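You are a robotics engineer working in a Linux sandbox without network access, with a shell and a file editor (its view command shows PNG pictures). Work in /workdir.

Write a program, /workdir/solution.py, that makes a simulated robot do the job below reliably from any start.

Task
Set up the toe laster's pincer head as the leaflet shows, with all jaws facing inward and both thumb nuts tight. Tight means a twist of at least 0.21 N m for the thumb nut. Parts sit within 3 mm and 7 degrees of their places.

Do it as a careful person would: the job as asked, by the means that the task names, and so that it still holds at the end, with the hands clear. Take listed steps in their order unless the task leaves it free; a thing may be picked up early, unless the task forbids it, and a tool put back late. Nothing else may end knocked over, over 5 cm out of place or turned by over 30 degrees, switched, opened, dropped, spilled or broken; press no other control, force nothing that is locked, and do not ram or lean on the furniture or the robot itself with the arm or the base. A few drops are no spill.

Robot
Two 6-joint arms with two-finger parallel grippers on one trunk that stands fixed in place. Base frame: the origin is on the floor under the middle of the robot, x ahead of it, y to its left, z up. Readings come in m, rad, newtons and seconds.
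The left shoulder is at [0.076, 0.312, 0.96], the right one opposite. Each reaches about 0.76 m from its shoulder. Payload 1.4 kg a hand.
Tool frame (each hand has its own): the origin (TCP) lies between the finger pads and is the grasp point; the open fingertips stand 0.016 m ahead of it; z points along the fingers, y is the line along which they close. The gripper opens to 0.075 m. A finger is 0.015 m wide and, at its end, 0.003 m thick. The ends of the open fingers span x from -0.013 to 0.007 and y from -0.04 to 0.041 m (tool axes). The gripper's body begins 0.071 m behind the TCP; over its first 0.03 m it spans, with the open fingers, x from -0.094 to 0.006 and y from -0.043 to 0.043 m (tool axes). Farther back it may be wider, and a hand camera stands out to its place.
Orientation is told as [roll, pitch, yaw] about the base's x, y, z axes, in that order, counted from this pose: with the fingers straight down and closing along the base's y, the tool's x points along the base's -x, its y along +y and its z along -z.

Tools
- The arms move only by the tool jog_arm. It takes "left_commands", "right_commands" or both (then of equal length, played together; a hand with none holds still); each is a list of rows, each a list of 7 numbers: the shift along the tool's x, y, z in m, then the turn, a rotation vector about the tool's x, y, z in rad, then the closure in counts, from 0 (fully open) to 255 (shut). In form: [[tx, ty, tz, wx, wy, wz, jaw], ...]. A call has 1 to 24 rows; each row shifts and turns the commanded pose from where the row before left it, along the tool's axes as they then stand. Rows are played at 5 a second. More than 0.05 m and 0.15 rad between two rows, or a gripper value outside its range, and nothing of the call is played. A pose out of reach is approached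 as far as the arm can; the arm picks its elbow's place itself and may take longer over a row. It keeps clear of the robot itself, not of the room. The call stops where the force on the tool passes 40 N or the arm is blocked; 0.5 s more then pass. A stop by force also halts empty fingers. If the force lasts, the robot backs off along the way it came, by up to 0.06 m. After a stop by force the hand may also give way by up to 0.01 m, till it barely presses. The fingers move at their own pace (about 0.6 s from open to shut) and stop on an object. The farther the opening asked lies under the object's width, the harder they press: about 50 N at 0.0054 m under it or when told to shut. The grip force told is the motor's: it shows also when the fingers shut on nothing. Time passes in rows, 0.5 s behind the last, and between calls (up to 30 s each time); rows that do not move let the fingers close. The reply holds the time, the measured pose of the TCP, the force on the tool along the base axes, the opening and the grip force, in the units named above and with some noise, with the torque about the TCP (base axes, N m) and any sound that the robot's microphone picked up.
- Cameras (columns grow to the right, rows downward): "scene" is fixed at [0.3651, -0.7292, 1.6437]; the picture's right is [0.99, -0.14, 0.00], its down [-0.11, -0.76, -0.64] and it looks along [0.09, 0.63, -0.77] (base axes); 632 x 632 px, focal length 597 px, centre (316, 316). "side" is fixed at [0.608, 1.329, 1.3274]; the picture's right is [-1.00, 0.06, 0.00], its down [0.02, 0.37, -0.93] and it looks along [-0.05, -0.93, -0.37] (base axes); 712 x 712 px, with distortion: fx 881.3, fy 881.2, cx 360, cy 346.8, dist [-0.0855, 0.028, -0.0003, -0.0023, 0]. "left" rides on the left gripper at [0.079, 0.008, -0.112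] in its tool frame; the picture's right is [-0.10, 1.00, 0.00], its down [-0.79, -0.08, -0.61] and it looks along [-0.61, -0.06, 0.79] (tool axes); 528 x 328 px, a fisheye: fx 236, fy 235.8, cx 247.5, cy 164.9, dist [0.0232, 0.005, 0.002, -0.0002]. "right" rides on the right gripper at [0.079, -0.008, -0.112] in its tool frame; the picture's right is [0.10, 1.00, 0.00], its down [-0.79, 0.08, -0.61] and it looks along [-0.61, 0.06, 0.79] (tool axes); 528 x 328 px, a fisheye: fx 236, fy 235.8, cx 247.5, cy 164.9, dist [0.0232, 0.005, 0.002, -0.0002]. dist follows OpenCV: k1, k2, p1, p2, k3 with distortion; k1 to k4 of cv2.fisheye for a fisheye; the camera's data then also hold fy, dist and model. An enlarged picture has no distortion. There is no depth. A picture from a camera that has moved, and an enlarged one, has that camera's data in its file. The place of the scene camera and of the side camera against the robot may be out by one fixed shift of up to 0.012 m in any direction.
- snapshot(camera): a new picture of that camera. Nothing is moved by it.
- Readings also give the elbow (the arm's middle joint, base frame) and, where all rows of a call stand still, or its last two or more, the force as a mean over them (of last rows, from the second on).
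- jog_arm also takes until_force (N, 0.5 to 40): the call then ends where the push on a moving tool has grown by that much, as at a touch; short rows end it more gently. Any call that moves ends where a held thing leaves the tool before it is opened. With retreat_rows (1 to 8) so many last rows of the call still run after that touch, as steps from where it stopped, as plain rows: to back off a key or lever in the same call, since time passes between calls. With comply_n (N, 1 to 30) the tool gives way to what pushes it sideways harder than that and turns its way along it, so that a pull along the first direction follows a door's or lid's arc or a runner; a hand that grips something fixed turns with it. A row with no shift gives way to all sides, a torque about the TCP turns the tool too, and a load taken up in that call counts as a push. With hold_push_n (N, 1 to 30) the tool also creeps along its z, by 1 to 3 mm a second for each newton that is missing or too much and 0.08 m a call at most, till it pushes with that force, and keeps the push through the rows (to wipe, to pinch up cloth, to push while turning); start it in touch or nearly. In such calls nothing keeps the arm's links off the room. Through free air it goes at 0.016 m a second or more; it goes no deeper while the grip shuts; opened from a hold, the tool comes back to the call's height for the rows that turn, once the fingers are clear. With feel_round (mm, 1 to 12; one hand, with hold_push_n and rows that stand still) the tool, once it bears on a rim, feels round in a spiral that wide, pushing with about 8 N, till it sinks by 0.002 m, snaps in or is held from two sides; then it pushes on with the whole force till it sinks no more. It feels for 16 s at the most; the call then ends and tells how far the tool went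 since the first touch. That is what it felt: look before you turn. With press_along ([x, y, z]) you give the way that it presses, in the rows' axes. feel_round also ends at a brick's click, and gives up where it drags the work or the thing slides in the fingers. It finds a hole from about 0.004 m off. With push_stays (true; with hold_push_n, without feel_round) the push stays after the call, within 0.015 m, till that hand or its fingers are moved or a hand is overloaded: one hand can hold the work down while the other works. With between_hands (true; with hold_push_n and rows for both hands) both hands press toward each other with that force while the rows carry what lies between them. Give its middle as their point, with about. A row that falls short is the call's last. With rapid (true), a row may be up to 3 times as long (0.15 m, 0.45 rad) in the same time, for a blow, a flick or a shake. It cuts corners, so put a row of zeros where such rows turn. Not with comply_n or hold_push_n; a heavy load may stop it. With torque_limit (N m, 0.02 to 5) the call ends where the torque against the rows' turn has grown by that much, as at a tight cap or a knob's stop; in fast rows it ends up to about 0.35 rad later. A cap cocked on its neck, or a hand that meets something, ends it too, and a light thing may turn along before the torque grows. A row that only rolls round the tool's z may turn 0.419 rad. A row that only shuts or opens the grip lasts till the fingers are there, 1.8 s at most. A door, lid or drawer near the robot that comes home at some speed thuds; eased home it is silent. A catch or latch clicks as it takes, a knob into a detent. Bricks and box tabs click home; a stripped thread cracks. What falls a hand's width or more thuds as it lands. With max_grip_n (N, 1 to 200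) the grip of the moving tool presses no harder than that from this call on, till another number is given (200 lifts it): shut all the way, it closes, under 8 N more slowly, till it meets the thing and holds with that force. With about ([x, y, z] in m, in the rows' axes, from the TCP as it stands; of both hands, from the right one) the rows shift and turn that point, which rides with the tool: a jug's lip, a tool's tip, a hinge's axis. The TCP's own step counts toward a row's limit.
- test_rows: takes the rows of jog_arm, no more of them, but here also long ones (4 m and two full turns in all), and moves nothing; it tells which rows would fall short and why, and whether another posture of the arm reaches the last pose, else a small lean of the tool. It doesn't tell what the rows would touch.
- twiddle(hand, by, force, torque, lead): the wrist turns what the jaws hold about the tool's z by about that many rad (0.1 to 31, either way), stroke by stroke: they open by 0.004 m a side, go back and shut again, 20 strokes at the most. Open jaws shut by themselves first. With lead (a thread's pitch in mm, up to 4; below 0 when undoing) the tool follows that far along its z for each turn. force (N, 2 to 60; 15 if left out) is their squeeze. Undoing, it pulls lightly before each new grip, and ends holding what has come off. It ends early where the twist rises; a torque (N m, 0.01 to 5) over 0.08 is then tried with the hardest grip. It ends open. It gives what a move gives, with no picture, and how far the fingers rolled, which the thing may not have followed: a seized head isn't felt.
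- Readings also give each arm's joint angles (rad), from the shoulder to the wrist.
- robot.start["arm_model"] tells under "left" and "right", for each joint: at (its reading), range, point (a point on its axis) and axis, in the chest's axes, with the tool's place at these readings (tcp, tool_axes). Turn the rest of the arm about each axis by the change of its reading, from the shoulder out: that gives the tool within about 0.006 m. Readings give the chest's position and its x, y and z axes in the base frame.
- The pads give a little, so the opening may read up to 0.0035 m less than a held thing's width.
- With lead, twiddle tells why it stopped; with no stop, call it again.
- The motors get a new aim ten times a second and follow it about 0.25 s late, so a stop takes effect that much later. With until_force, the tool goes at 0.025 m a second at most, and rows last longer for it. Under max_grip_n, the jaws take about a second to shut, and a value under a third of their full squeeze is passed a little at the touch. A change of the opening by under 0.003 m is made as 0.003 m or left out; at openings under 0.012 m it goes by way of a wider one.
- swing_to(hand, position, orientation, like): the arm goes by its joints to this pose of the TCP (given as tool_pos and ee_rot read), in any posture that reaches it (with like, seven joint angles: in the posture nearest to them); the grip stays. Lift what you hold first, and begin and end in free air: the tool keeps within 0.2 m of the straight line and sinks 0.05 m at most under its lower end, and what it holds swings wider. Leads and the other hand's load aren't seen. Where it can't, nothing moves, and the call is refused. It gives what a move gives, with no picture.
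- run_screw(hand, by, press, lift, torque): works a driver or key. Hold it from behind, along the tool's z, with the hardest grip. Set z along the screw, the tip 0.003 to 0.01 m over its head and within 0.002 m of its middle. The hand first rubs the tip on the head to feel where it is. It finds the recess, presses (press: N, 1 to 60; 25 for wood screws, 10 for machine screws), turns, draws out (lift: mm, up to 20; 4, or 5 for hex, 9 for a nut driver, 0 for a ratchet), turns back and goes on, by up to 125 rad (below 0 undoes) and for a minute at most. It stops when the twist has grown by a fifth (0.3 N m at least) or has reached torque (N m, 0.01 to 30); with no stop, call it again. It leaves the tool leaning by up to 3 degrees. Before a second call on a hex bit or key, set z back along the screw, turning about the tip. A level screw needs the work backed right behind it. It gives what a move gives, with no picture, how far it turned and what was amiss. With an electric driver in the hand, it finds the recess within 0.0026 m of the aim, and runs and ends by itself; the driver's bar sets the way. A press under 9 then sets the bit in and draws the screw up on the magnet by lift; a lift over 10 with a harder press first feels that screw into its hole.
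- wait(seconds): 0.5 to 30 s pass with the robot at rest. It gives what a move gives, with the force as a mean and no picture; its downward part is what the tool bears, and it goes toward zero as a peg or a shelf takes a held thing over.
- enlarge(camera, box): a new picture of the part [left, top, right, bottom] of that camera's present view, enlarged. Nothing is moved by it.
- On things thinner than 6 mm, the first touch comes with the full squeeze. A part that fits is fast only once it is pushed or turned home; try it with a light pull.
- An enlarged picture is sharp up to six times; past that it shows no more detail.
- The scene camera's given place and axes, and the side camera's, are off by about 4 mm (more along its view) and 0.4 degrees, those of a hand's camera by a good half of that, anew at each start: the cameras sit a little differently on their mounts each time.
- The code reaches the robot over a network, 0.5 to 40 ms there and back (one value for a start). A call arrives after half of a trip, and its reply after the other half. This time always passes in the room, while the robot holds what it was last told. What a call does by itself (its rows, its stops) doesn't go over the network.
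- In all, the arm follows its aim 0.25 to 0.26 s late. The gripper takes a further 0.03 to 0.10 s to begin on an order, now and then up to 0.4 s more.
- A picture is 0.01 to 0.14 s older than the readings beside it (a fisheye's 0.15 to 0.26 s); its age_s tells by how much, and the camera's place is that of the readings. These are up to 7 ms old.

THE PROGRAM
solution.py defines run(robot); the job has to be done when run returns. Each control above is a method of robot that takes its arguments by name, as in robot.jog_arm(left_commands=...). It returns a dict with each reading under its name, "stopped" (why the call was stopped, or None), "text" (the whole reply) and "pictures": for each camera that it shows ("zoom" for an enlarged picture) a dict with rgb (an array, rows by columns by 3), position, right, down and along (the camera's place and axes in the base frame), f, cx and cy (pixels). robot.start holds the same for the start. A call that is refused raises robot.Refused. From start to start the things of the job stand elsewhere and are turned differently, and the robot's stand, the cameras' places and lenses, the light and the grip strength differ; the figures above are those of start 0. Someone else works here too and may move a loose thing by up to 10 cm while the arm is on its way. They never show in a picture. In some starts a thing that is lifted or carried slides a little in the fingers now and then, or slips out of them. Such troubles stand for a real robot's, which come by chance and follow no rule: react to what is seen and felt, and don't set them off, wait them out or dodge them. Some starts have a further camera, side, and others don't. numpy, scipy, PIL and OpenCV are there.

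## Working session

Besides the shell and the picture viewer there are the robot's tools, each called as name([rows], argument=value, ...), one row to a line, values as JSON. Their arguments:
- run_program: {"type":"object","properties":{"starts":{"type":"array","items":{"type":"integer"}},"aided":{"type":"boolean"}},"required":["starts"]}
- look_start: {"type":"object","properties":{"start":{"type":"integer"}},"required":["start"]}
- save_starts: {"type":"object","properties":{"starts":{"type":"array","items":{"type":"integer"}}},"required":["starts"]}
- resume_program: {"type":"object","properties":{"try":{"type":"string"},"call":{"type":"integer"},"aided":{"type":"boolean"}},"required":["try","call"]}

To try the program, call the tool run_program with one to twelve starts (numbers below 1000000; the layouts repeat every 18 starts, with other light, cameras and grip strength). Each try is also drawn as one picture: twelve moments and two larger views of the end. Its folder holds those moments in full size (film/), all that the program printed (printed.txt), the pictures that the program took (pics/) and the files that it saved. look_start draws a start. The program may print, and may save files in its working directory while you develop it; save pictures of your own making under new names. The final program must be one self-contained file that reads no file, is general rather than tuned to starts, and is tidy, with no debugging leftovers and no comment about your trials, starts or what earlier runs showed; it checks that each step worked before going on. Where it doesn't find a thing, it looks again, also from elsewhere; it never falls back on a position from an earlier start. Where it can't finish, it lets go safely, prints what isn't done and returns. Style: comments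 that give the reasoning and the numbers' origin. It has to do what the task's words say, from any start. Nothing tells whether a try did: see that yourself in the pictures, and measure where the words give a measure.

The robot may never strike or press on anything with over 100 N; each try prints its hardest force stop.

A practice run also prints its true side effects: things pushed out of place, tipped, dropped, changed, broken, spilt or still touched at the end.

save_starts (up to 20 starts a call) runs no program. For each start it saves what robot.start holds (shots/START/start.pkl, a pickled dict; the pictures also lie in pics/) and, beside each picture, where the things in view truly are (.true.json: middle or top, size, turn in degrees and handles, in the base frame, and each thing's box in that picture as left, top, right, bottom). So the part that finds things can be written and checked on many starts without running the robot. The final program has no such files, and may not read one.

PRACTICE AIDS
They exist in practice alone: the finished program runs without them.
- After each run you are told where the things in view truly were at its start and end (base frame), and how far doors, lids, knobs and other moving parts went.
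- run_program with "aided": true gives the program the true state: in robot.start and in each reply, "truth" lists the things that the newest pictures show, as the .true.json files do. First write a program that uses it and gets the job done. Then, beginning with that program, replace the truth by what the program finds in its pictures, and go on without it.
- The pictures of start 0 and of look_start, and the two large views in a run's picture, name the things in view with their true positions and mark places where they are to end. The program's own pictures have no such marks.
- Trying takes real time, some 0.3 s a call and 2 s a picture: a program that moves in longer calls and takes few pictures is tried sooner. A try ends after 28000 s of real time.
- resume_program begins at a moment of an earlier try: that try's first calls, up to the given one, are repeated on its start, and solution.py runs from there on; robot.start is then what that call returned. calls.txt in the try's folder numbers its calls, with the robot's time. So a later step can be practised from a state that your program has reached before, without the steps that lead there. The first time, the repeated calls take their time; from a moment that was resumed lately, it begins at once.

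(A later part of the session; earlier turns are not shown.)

```bash
cd /workdir/src; wc -l *; cat a_geom.py d_arm.py
```

```text
   266 a_geom.py
   104 b_models.py
   210 c_vision.py
   366 d_arm.py
   166 e_kit.py
   336 f_plan.py
   328 g_world.py
   569 h_job.py
  2345 total
"""Sets up the toe laster's pincer head in the leaflet's order.

Every part is known by its shape. The cameras find it by laying that shape over their pictures; the
head, which is bolted down, doubles as the gauge that shows how far the arms' readings are out. A
planner picks the arm and the grip, with a stop on the bench where no one grip serves both ends.
"""
import copy
from collections import Counter

import cv2
import numpy as np
from numpy.lib.stride_tricks import sliding_window_view
from scipy.spatial import ConvexHull
from scipy.spatial.transform import Rotation

MM = 0.001
DEG = np.pi / 180
EX, EY, EZ = np.eye(3)
BENCH = 0.74    # height of the bench top over the floor


# ================================================================ frames

def rot(vector):
    return Rotation.from_rotvec(vector).as_matrix()


def rot_z(a):
    c, s = np.cos(a), np.sin(a)
    return np.array([[c, -s, 0], [s, c, 0], [0, 0, 1]])


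def frame(R=None, p=(0, 0, 0)):
    T = np.eye(4)
    if R is not None:
        T[:3, :3] = R
    T[:3, 3] = p
    return T


def level(x, y, z, turn=0.0):
    """A frame given in mm and degrees, turned about the vertical only."""
    return frame(rot_z(turn * DEG), np.array([x, y, z]) * MM)


def inv(T):
    return frame(T[:3, :3].T, -T[:3, :3].T @ T[:3, 3])


def apply(T, P):
    """Points P in the frame T; T may be a stack of frames."""
    if T.ndim == 2:
        return np.asarray(P) @ T[:3, :3].T + T[:3, 3]
    return P @ np.swapaxes(T[..., :3, :3], -1, -2) + T[..., None, :3, 3]


def shifted(T, d):
    T = T.copy()
    T[..., :3, 3] += d
    return T


def nudged(T, x, about=None):
    """T turned by x[3:] about a point (its origin if none) and shifted by x[:3], in the parent's axes."""
    about = T[:3, 3] if about is None else about
    R = rot(x[3:6])
    return frame(R, about + x[:3] - R @ about) @ T


def gap(A, B, point=(0, 0, 0)):
    """The nudge that takes B to A, told for a point that rides with them."""
    return np.r_[apply(A, point) - apply(B, point), Rotation.from_matrix(A[:3, :3] @ B[:3, :3].T).as_rotvec()]


def norm(v):
    return np.linalg.norm(v, axis=-1)


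def unit(v):
    return v / (norm(v)[..., None] + 1e-12)


def heading(T):
    return np.arctan2(T[1, 0] - T[0, 1], T[0, 0] + T[1, 1])


def swing_onto(a, b):
    """The least rotation that takes the direction a to b."""
    a, b = unit(np.asarray(a, float)), unit(np.asarray(b, float))
    axis = np.cross(a, b)
    if norm(axis) < 1e-6:
        axis = np.cross(a, EY if abs(a[1]) < 0.9 else EX) * 1e-6
    return rot(unit(axis) * np.arccos(np.clip(a @ b, -1, 1)))


# ================================================================ solids

def box_ring(w, d, at=(0, 0), turn=0.0, corner=0.0):
    """Outline of a w by d rectangle, with rounded corners if asked."""
    pts = []
    for k, (sx, sy) in enumerate([(1, 1), (-1, 1), (-1, -1), (1, -1)]):
        for a in (np.linspace(0, 1, 6) + k) * np.pi / 2 if corner else [0]:
            pts.append([sx * (w / 2 - corner) + corner * np.cos(a), sy * (d / 2 - corner) + corner * np.sin(a)])
    return np.array(pts) @ rot_z(turn * DEG)[:2, :2].T + at


def span(x0, x1, y0, y1):
    return box_ring(abs(x1 - x0), abs(y1 - y0), ((x0 + x1) / 2, (y0 + y1) / 2))


def arc(a, b, start, end, n, at=(0, 0)):
    t = np.linspace(start, end, n)
    return np.c_[a * np.cos(t), b * np.sin(t)] + at


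def circle(d, at=(0, 0), n=20):
    return arc(d / 2, d / 2, 0, 2 * np.pi, n + 1, at)[:-1]


def strung(A, B, step):
    """Evenly spaced points on the lines from A to B, and the line of each."""
    count = np.maximum(1, np.round(norm(B - A) / step).astype(int))
    line = np.repeat(np.arange(len(A)), count)
    part = (np.arange(len(line)) - np.repeat(np.cumsum(count) - count, count) + 0.5) / count[line]
    return A[line] + part[:, None] * (B - A)[line], line


class Prism:
    """An outline (mm) with holes, drawn out along z from z0 to z1 and then set in place by pose.

    taper: the upper end's outline, where it differs (convex outlines only). fillet: radius of
    rounded edges. hide: the edges that are not to be looked for ('b'ottom, 't'op, 's'ide).
    painted: it has the colour by which its thing is known."""

    def __init__(self, outline, z0, z1, painted=True, holes=(), pose=None, taper=None, fillet=0.0, hide=''):
        def oriented(ring, sign):
            ring = np.asarray(ring, float) * MM
            area = np.sum(ring[:, 0] * np.roll(ring[:, 1], -1) - ring[:, 1] * np.roll(ring[:, 0], -1))
            return ring if area * sign > 0 else ring[::-1]
        self.low = [oriented(outline, 1)] + [oriented(h, -1) for h in holes]
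        self.high = self.low if taper is None else [oriented(taper, 1)]
        self.z0, self.z1, self.painted = z0 * MM, z1 * MM, painted
        self.pose = np.eye(4) if pose is None else pose
        self.back = inv(self.pose)
        self.fillet, self.hide = fillet * MM, hide
        self.a = np.vstack(self.low)
        self.b = np.vstack([np.roll(r, -1, 0) for r in self.low])
        ends = np.vstack([self.lifted(self.low[0], self.z0), self.lifted(self.high[0], self.z1)])
        self.lo, self.hi = ends.min(0), ends.max(0)
        self.corners = apply(self.pose, ends)
        self.convex = cv2.isContourConvex((self.low[0] / MM).astype(np.float32))
        self.planes = None if taper is None else np.unique(ConvexHull(ends).equations.round(7), axis=0)

    @staticmethod
    def lifted(ring, z):
        return np.c_[ring, np.full(len(ring), z)]

    def edges(self):
        """Rows of: both ends, the normals of the two faces that meet there, the fillet, painted."""
        rows = [np.zeros((0, 14))]
        for low, high in zip(self.low, self.high):
            A, B = self.lifted(low, self.z0), self.lifted(high, self.z1)
            A2, B2 = np.roll(A, -1, 0), np.roll(B, -1, 0)
            wall = unit(np.cross(unit(A2 - A), B - A))
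            up = np.tile(EZ, (len(A), 1))
            for tag, row in (('b', [A, A2, wall, -up]), ('t', [B, B2, wall, up]),
                             ('s', [A, B, wall, np.roll(wall, 1, 0)])):
                if tag not in self.hide:
                    rows.append(np.c_[apply(self.pose, row[0]), apply(self.pose, row[1]),
                                      row[2] @ self.pose[:3, :3].T, row[3] @ self.pose[:3, :3].T,
                                      np.full(len(A), 0 if tag == 'b' else self.fillet),
                                      np.full(len(A), self.painted)])
        return np.vstack(rows)

    def skin(self, step):
        """Points all over the surface, about `step` apart; holes count as filled."""
        pts = []
        for t in np.linspace(0, 1, int(np.ceil((self.z1 - self.z0) / step)) + 1):
            ring = self.lifted(self.low[0] + t * (self.high[0] - self.low[0]), self.z0 + t * (self.z1 - self.z0))
            pts += [strung(ring, np.roll(ring, -1, 0), step)[0]] + ([ring] if len(ring) < 8 else [])
            if t in (0, 1):
                grid = np.mgrid[self.lo[0] + step / 2:self.hi[0]:step, self.lo[1] + step / 2:self.hi[1]:step]
                grid = grid.reshape(2, -1).T
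                pts.append(self.lifted(grid[inside(grid, ring[:, :2], np.roll(ring[:, :2], -1, 0))], ring[0, 2]))
        return apply(self.pose, np.vstack(pts))

    def blocks(self, P, eye):
        """For each point: does this prism lie between it and the eye?"""
        P = apply(self.back, P)
        V = apply(self.back, eye) - P + 1e-12
        if self.planes is not None:
            rate = V @ self.planes[:, :3].T + 1e-15
            t = -(P @ self.planes[:, :3].T + self.planes[:, 3]) / rate
            return np.where(rate < 0, t, 0).max(1).clip(0) < np.where(rate > 0, t, 1).min(1).clip(None, 1)
        t0, t1 = (self.lo - P) / V, (self.hi - P) / V
        ta, tb = np.minimum(t0, t1).max(1).clip(0), np.maximum(t0, t1).min(1).clip(None, 1)
        hit = ta < tb
        k = np.flatnonzero(hit)
        if len(k):
            q0, q1 = P[k, :2] + ta[k, None] * V[k, :2], P[k, :2] + tb[k, None] * V[k, :2]
            d, e = q1 - q0, self.b - self.a
            wx, wy = self.a[:, 0] - q0[:, :1], self.a[:, 1] - q0[:, 1:]
            det = d[:, :1] * e[:, 1] - d[:, 1:] * e[:, 0] + 1e-18
            t, u = (wx * e[:, 1] - wy * e[:, 0]) / det, (wx * d[:, 1:] - wy * d[:, :1]) / det
            hit[k] = ((t > 0) & (t < 1) & (u >= 0) & (u <= 1)).any(1) | inside((q0 + q1) / 2, self.a, self.b)
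        return hit


def inside(Q, a, b):
    """Which of the points Q lie within the outline whose sides run from a to b."""
    x, y = Q[:, :1], Q[:, 1:2]
    crossed = (a[:, 1] > y) != (b[:, 1] > y)
    at = a[:, 0] + (y - a[:, 1]) * (b[:, 0] - a[:, 0]) / (b[:, 1] - a[:, 1] + 1e-15)
    return (crossed & (x < at)).sum(1) % 2 == 1


class Solid:
    """A union of prisms, with points strung along its edges every `step` mm. Broken edges show
    `bevel` mm inside the sharp ones."""

    def __init__(self, prisms, step=1.5, bevel=0.0):
        self.prisms, self.bevel = prisms, bevel * MM
        rows = np.vstack([p.edges() for p in prisms])
        self.P, line = strung(rows[:, :3], rows[:, 3:6], step * MM)
        rows = rows[line]
        self.along = unit(rows[:, 3:6] - rows[:, :3])
        self.n1, self.n2, self.fillet, self.painted = rows[:, 6:9], rows[:, 9:12], rows[:, 12], rows[:, 13] > 0
        # Faces that meet at under 25 degrees are a curved wall: they show an edge only in outline.
        self.sharp = ((self.n1 * self.n2).sum(1) < np.cos(25 * DEG)) & (self.fillet == 0)
        self.corners = np.vstack([p.corners for p in prisms])
        self.middle = (self.corners.min(0) + self.corners.max(0)) / 2
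        self.radius = norm(self.corners - self.middle).max()
        self.skins = {}

    def skin(self, step):
        if step not in self.skins:
            self.skins[step] = np.vstack([p.skin(step * MM) for p in self.prisms])
        return self.skins[step]

    def blocks(self, P, eye):
        hit = np.zeros(len(P), bool)
        ray = unit(P - eye)
        k = np.flatnonzero(norm(np.cross(ray, self.middle - eye)) < self.radius)
        for prism in self.prisms:
            if len(k):
                hit[k] = prism.blocks(P[k], eye)
                k = k[~hit[k]]
        return hit

    def seen_from(self, eye, every=1):
        """The edge points that show from there: indices, places, and the way out of the solid across
        the line of sight (zero for a crease that has the solid on both sides)."""
        k = np.arange(0, len(self.P), every)
        V = unit(eye - self.P[k])
        f1, f2 = (self.n1[k] * V).sum(1) > 0, (self.n2[k] * V).sum(1) > 0
        shows = (f1 != f2) | (f1 & f2 & self.sharp[k])
        k, V, outline = k[shows], V[shows], (f1 != f2)[shows]
        both = self.n1[k] + self.n2[k]
        shows = ~self.blocks(self.P[k] + 0.25 * MM * unit(both) + 0.3 * MM * V, eye)
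        k, V, outline, both = k[shows], V[shows], outline[shows], both[shows]
        # On a rounded edge the outline lies where the line of sight grazes the rounding.
        out = unit(np.cross(self.along[k], V))
        out *= np.sign((out * both).sum(1))[:, None]
        centre = both / (1 + (self.n1[k] * self.n2[k]).sum(1))[:, None].clip(0.2)
        P = self.P[k] + self.fillet[k, None] * (out - centre) - self.bevel * (both - unit(both))
        return k, P, out * outline[:, None]


# ================================================================ the arms
# Link lengths and joint ranges are those of robot.start["arm_model"]. The left arm's first and last
# two joints count the other way round.

MIRROR = {'left': -1, 'right': 1}
LOW = np.array([-2.583, -1.536, 0.035, -1.536, 0.035, -2.059])
HIGH = np.array([3.019, 2.059, 3.054, 1.536, 3.107, 2.059])
DOWN = np.diag([-1.0, 1, -1])       # the tool's axes at roll, pitch and yaw zero
FLANGE = frame(DOWN, (-0.044, 0, -0.1663))
AXES = [2, 1, 1, 1, 0, 2]
LINKS = np.array([[0, 0, 0], [0.02, 0, 0], [0, 0, 0.264], [0.245, 0, 0.06], [0, 0, -0.074], [0, 0, 0]])
ZERO = np.array([0, 0, 1, 1, 1, 0]) * np.pi / 2
# Rough masses (kg) and their places on the links: they only shape the sag, whose size is measured.
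MASSES = [(0, (0, 0, 0)), (1.0, (0, 0, 0.15)), (0.8, (0.12, 0, 0.05)), (0.45, (0.04, 0, -0.06)),
          (0.35, (0, 0, -0.03)), (0.6, (0, 0, -0.075))]
OPEN = 0.075


def senses(side):
    return np.array([MIRROR[side], 1, 1, 1, -MIRROR[side], -MIRROR[side]])


def shoulder(side):
    return np.array([0.06, -0.3 * MIRROR[side], 0.96])


def links(side, q):
    """The frames of the six links, for one set of joint angles or a stack of them."""
    angle = (np.asarray(q) - ZERO) * senses(side)
    T, frames = frame(None, shoulder(side)), []
    for j, axis in enumerate(AXES):
        a, b = (axis + 1) % 3, (axis + 2) % 3
        step = np.tile(frame(None, LINKS[j]), angle.shape[:-1] + (1, 1))
        step[..., a, a] = step[..., b, b] = np.cos(angle[..., j])
        step[..., b, a] = np.sin(angle[..., j])
        step[..., a, b] = -step[..., b, a]
        T = T @ step
        frames.append(T)
    return frames


def tool_at(side, q):
    return links(side, q)[5] @ FLANGE


def joints_for(side, T):
    """The joint angles for a tool pose or a stack of them, elbow up; NaN where it is out of reach."""
    R = T[..., :3, :3]
    wrist = T[..., :3, 3] - R @ np.array([0.044, 0, 0.1663]) - shoulder(side)
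    swing = np.arctan2(wrist[..., 1], wrist[..., 0])
    c, s = np.cos(swing)[..., None], np.sin(swing)[..., None]
    M = R @ DOWN
    row0, row1 = c * M[..., 0, :] + s * M[..., 1, :], c * M[..., 1, :] - s * M[..., 0, :]
    pitch, lean = np.arctan2(row0[..., 2], M[..., 2, 2]), -np.arcsin(row1[..., 2].clip(-1, 1))
    out = norm(wrist[..., :2]) - 0.02 + 0.074 * np.sin(pitch)
    up = wrist[..., 2] + 0.074 * np.cos(pitch)
    upper, fore, crank = 0.264, np.hypot(0.245, 0.06), np.arctan2(0.06, 0.245)
    cos = (out ** 2 + up ** 2 - upper ** 2 - fore ** 2) / (2 * upper * fore)
    bend = np.arccos(np.where(np.abs(cos) <= 1, cos, np.nan))
    lift = np.arctan2(out, up) - np.arctan2(fore * np.sin(bend), upper + fore * np.cos(bend))
    angle = np.stack([swing, lift, bend + crank - np.pi / 2, pitch - lift - bend - crank + np.pi / 2, lean,
                      np.arctan2(row1[..., 0], row1[..., 1])], -1)
    return angle * senses(side) + ZERO


def joint_axes(side, frames):
    return [sense * T[..., :3, axis] for sense, T, axis in zip(senses(side), frames, AXES)]


def jacobian(side, q, point):
    frames = links(side, q)
    p = apply(frames[5] @ FLANGE, point)
    return np.array([np.r_[np.cross(a, p - T[:3, 3]), a] for a, T in zip(joint_axes(side, frames), frames)]).T


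def gravity_torques(side, q):
    frames = links(side, q)
    moment, mass, torques = 0, 0, []
    for T, axis, (m, at) in list(zip(frames, joint_axes(side, frames), MASSES))[::-1]:
        moment, mass = moment + m * (T @ np.r_[at, 1])[..., :3], mass + m
        arm = moment - mass * T[..., :3, 3]
        torques.append(9.81 * (arm[..., 0] * axis[..., 1] - arm[..., 1] * axis[..., 0]))
    return np.stack(torques[::-1], -1)


class Arm:
    """One arm. Callers speak of where the tool truly is; this class knows how far the readings are out.

    errors, six of each: the joints' offsets, their sag per N m, their gear play, the nudge of the camera
    on its mount, and that of the whole arm on the trunk. USUAL and SPREAD say what to expect of them."""

    USUAL = np.r_[np.zeros(6), 0, 0.05, 0.15, 0.2, 0.2, 0, 0.13, 0.02, 0, 0.02, 0.04, 0.03, np.zeros(10), -0.6, 0] * DEG
    SPREAD = np.r_[np.full(6, 3 * DEG), np.array([1, 5, 10, 20, 40, 1, 4, 3, 1, 3, 4, 4]) / 100 * DEG,
                   np.full(3, 2.5 * MM), np.full(3, 0.3 * DEG), np.full(3, 15 * MM), np.array([0.5, 0.6, 0.01]) * DEG]

    def __init__(self, robot, side):
        self.robot, self.side = robot, side
        self.errors = self.USUAL.copy()
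        self.drift = np.zeros(6)        # the way each joint last went, -1 to 1: the side its play lies on
        self.q = None
        self.note(robot.start)
        self.aim = self.q.copy()        # the joint angles of the commanded pose
        self.lost = True                # the commanded pose is not known for sure
        self.jaw = 0
        self.load = self.grip = self.held_width = None      # the thing in the hand, its pose in the tool frame
        self.trying, self.failures = None, []               # tool poses: the one now tried, and those that failed
        self.bench_colour, self.bench_samples = None, []
        # How far friction leaves each joint behind its aim, going down and going up; learnt on the way.
        self.lag = np.array([[4, 14, 7, 10, 8, 7]] * 2) * 0.001
        self.lens = robot.start['pictures'][side]
        self.mount = inv(tool_at(side, self.q)) @ told_pose(self.lens)

    # ---- where it is

    def note(self, reply):
        q = np.delete(np.array(reply[self.side + '_joint angles'], float), 2)    # the third reading is a dummy
        if self.q is not None:
            self.drift = np.clip(self.drift + (q - self.q) / 0.0025, -1, 1)
        self.q, self.reply = q, reply
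        self.width = reply[self.side + '_gripper_width']
        return reply

    def bent(self, q, drift):
        """What has to be added to the readings q to get the true joint angles."""
        e = self.errors
        return e[:6] + e[6:12] * gravity_torques(self.side, q) - e[12:18] * drift

    @property
    def joints(self):
        return self.q + self.bent(self.q, self.drift)

    @property
    def base(self):
        return nudged(np.eye(4), self.errors[24:], shoulder(self.side))

    def links(self, joints):
        base = self.base
        return [base @ T for T in links(self.side, joints)]

    def tool_at(self, joints):
        return self.base @ tool_at(self.side, joints)

    def joints_for(self, T):
        return joints_for(self.side, inv(self.base) @ T)

    @property
    def tool(self):
        return self.tool_at(self.joints)

    def camera_on_tool(self):
        return nudged(self.mount, self.errors[18:24])

    def slack(self, joints):
        """How far (rad) a posture is from the nearest joint stop or from a straight elbow; < 0 if beyond."""
        q = joints - self.errors[:6]
        room = np.minimum(np.minimum(q - LOW, HIGH - q).min(-1), np.minimum(q, joints)[..., 2] - 0.42)
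        return np.nan_to_num(room, nan=-1)

    def solve(self, T, slack=0.03):
        joints = self.joints_for(T)
        return joints if np.all(self.slack(joints) > slack) else None

    # ---- looking

    def look(self, point, radius):
        """An enlarged picture of what lies within `radius` of the point, or None if that is out of view."""
        camera, lens = self.tool @ self.camera_on_tool(), self.lens
        c = apply(inv(camera), point)
        if c[2] < 0.3 * norm(c):
            return None
        off_axis = np.arccos(c[2] / norm(c))
        u, v = [lens['cx'], lens['cy']] + lens['f'] * off_axis * (1 + lens['dist'][0] * off_axis ** 2) * unit(c[:2])
        box = box_around(u, v, lens['f'] * np.arctan(radius / norm(c)), lens)
        if box is None:
            return None
        view = View(self.robot.enlarge(camera=self.side, box=box)['pictures']['zoom'], camera)
        view.camera = self
        return view

    def whole(self):
        return self.look(apply(self.tool @ self.mount, 0.3 * EZ), 0.45)

    def hand(self, T):
        """The hand as (solid, pose) pairs."""
        return [(FINGERS[s], shifted(T, s * self.width / 2 * T[:3, 1])) for s in (1, -1)] + [(PALM, T)]

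    def body(self, joints):
        frames, T = self.links(joints), self.tool_at(joints)
        return self.hand(T) + [(HAND_CAMERA, T), (WRIST, frames[4]), (FOREARM, frames[2]), (UPPER_ARM, frames[1])]

    def still_holds(self):
        return self.width > 0.5 * self.held_width

    # ---- moving

    def send(self, rows, **options):
        """False if the call was stopped. A row that the robot shortens, to keep clear of itself, stops
        nothing, but leaves the commanded pose short as well."""
        for k in range(0, len(rows), 24):
            reply = self.note(self.robot.jog_arm(**{self.side + '_commands': rows[k:k + 24]}, **options))
            if reply['stopped'] or 'out of reach' in reply['text']:
                self.aim, self.lost = self.q.copy(), True
                return False
        return True

    def play(self, aims, rest=1, **options):
        """Commands these joint angles one a row, and then `rest` rows for the arm to come to rest."""
        rows, T = [], tool_at(self.side, self.aim)
        for aim in np.clip(aims, LOW + 0.003, HIGH - 0.003):
            whole = gap(tool_at(self.side, aim), T)
            # A row may be 0.05 m and 0.15 rad long.
            n = int(max(norm(whole[:3]) / 0.045, norm(whole[3:]) / 0.135)) + 1
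            for following in tool_at(self.side, np.linspace(self.aim, aim, n + 1)[1:]):
                rows.append([*map(float, gap(inv(T) @ following, np.eye(4))), self.jaw])
                T = following
            self.aim = aim
        return self.send(rows + [[0] * 6 + [self.jaw]] * rest, **options)

    def take_bearings(self):
        """Rows only add to the commanded pose, and a stop changes that; a swing to where the tool
        already is sets it anew."""
        if self.lost:
            T = tool_at(self.side, self.q)
            turn = Rotation.from_matrix(T[:3, :3] @ DOWN).as_euler('xyz')
            try:
                aim = self.q.copy()
                self.note(self.robot.swing_to(hand=self.side, position=T[:3, 3].tolist(), orientation=turn.tolist(),
                                              like=np.insert(self.q, 2, 0).tolist()))
                self.aim, self.lost = aim, False
            except self.robot.Refused:
                pass

    def follow(self, path, pace=0.03, rest=1, **options):
        """Goes through these true postures at up to `pace` m a row, easing in and out. Each joint's aim
        runs ahead by its lag, so that friction does not bend the path."""
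        path = np.vstack([self.joints, path])
        path = np.vstack([path[:1]] + [np.linspace(a, b, 6)[1:] for a, b in zip(path, path[1:])])
        tips = tool_at(self.side, path)[:, :3, 3]
        rows = np.r_[0, np.cumsum(np.maximum(norm(np.diff(tips, axis=0)) / pace, norm(np.diff(path, axis=0)) / (4.5 * pace)))]
        n = int(rows[-1] + min(rows[-1], 2)) + 1
        speed = np.minimum(np.minimum(np.arange(n) + 1, n - np.arange(n)), 3)
        at = np.r_[0, np.cumsum(speed)] / speed.sum() * rows[-1]
        path = np.stack([np.interp(at, rows, column) for column in path.T], -1)
        aims, lead, drift = [], self.aim - self.q, self.drift
        for before, joints in zip(path, path[1:]):
            step = joints - before
            lead, drift = np.clip(lead + 8 * step, -self.lag[0], self.lag[1]), np.clip(drift + step / 0.0015, -1, 1)
            aims.append(joints - self.bent(joints - self.errors[:6], drift) + lead)
        start = self.q
        done = self.play(aims, rest, **options)
        way = np.sign(path[-1] - path[max(-4, -len(path))])
        self.learn_lag(way * (way * (self.q - start) > 0.02) * done)
        return done

    def learn_lag(self, way):
        for j in np.flatnonzero(way):
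            behind = way[j] * (self.aim[j] - self.q[j])
            if -0.01 < behind < 0.03:
                k = int(way[j] > 0)
                self.lag[k, j] = max(0.001, 0.75 * self.lag[k, j] + 0.25 * behind)

    def line(self, goal, pace=0.012, **options):
        """Goes straight to the pose; False if that is out of reach or the arm was stopped."""
        T = self.tool
        whole = gap(goal, T)
        n = int(max(norm(whole[:3]) / 0.008, norm(whole[3:]) / 0.05)) + 1
        path = self.solve(np.array([nudged(T, whole * (k + 1) / n) for k in range(n)]), -0.01)
        return path is not None and self.follow(path, pace, **options)

    def inch(self, miss, point, care=(1, 1, 1), rest=0):
        """One small step to take out the miss (a nudge at that point of the tool). Each joint that has to
        break loose lands some 2 mrad off, so only those that do more good than that are moved.
        care: the weight of a mm along x, y and z; a degree counts as a mm and a half."""
        W = np.r_[np.divide(care, MM), np.full(3, 1.5 / DEG)]
        J, miss = W[:, None] * jacobian(self.side, self.joints, point), W * miss
        best = (np.inf, None)
        for choice in range(1, 64):
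            free = (choice >> np.arange(6)) % 2 == 1
            step = np.zeros(6)
            step[free] = np.linalg.solve(J[:, free].T @ J[:, free] + np.eye(free.sum()) / 0.05 ** 2, J[:, free].T @ miss)
            cost = norm(J @ step - miss) ** 2 + (J[:, free] ** 2).sum() * 0.0015 ** 2
            if cost < best[0]:
                best = (cost, step)
        step, way = best[1], np.sign(best[1])
        lead, lag = self.aim - self.q, np.where(way > 0, self.lag[1], self.lag[0])
        play = self.errors[12:18] * (way - self.drift) * (way != 0)
        lead = np.where(way != 0, way * np.maximum(0.8 * lag, way * lead), np.clip(lead, -0.4 * self.lag[0], 0.4 * self.lag[1]))
        return self.play([self.q + step + play + lead], rest)

    def settle(self, goal, point=(0, 0, 0), within=0.7, care=(1, 1, 0.6), tries=8):
        """Inches on till that point of the tool is within so many mm of where the goal has it."""
        for _ in range(tries):
            miss = gap(goal, self.tool, point)
            if norm(miss[:3] * care) < within * MM and norm(miss[3:]) < max(within, 0.7) * DEG:
                return True
            if not self.inch(miss, point, care):
                break
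        return False

    def sink(self, goal, point, step=3 * MM):
        """Inches straight down till that point of the tool is at the goal; gives how far short it stuck."""
        stalls = 0
        while True:
            miss = gap(goal, self.tool, point)
            left, miss[2] = -miss[2], max(miss[2], -step)
            if left < 1 * MM or stalls == 3 or not self.inch(miss, point):
                return max(left, 0)
            stalls = stalls + 1 if left + gap(goal, self.tool, point)[2] < -0.25 * miss[2] else 0

    def rest(self):
        self.note(self.robot.wait(seconds=0.5))

    def open_to(self, width, **options):
        self.jaw = int(np.clip(round(255 * (1 - width / OPEN)), 0, 255))
        return self.send([[0] * 6 + [self.jaw]] * 2, **options)


class Gauge:
    """Works out the head's place and both arms' errors from what the hand cameras have seen: the head,
    which stays where it is, and loose things, of which it is known that they rest on the level bench."""

    def __init__(self, arms, head, middle):
        self.arms, self.head, self.middle = arms, head, middle
        self.guess = np.r_[head[:2, 3], heading(head)]
        self.sightings = []

    def add(self, arm, view, fit, loose=None):
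        """loose: the middle of that thing and its pose set down flat, if it is not the head."""
        # The fit's own scatter, plus what the error model and the shapes leave over.
        rest = leeway(0.6, 0.1) if loose is None else leeway([30, 30, 1.5], [0.5, 0.5, 30])
        weight = np.linalg.inv(np.linalg.inv(fit.weight + leeway(50, 20)) + np.linalg.inv(rest))
        self.sightings.append((arm, arm.q, arm.drift, inv(view.pose) @ fit.pose, weight, loose))
        for _ in range(4 if len(self.sightings) < 20 else 1):
            self.improve()

    def improve(self):
        """One Gauss-Newton step on the head's x, y and heading and on the arms' errors."""
        def turning(lever):
            return np.block([[np.eye(3), np.cross(lever, np.eye(3))], [np.zeros((3, 3)), np.eye(3)]])

        x = np.concatenate([self.head[:2, 3], [heading(self.head)]] + [arm.errors for arm in self.arms])
        # The fixed camera that first showed the head may be 12 mm and 0.4 degrees out.
        weights = np.r_[8 * MM, 8 * MM, 0.5 * DEG, Arm.SPREAD, Arm.SPREAD] ** -2
        H, b = np.diag(weights), weights * (np.r_[self.guess, Arm.USUAL, Arm.USUAL] - x)
        for arm, q, drift, seen, weight, loose in self.sightings:
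            middle, place = loose or (self.middle, self.head)
            joints = q + arm.bent(q, drift)
            tool, camera = arm.tool_at(joints), arm.camera_on_tool()
            point = apply(camera @ seen, middle)
            by_joint, J = jacobian(arm.side, joints, point), np.zeros((6, len(x)))
            first = 3 + len(arm.errors) * self.arms.index(arm)
            J[:, first:first + len(arm.errors)] = np.c_[
                by_joint, by_joint * gravity_torques(arm.side, q), -by_joint * drift,
                np.kron(np.eye(2), tool[:3, :3]) @ turning(point - camera[:3, 3]), turning(apply(tool, point) - shoulder(arm.side))]
            if loose is None:
                J[[0, 1, 5], [0, 1, 2]] = -1
            miss = gap(place, tool @ camera @ seen, middle)
            weight = weight / np.sqrt(1 + miss @ weight @ miss / 20)    # a wild sighting counts for less
            H += J.T @ weight @ J
            b += J.T @ weight @ miss
        x += np.linalg.solve(H, b)
        self.head = frame(rot_z(x[2]), (x[0], x[1], BENCH))
        for arm, errors in zip(self.arms, x[3:].reshape(2, -1)):
            arm.errors = errors
```

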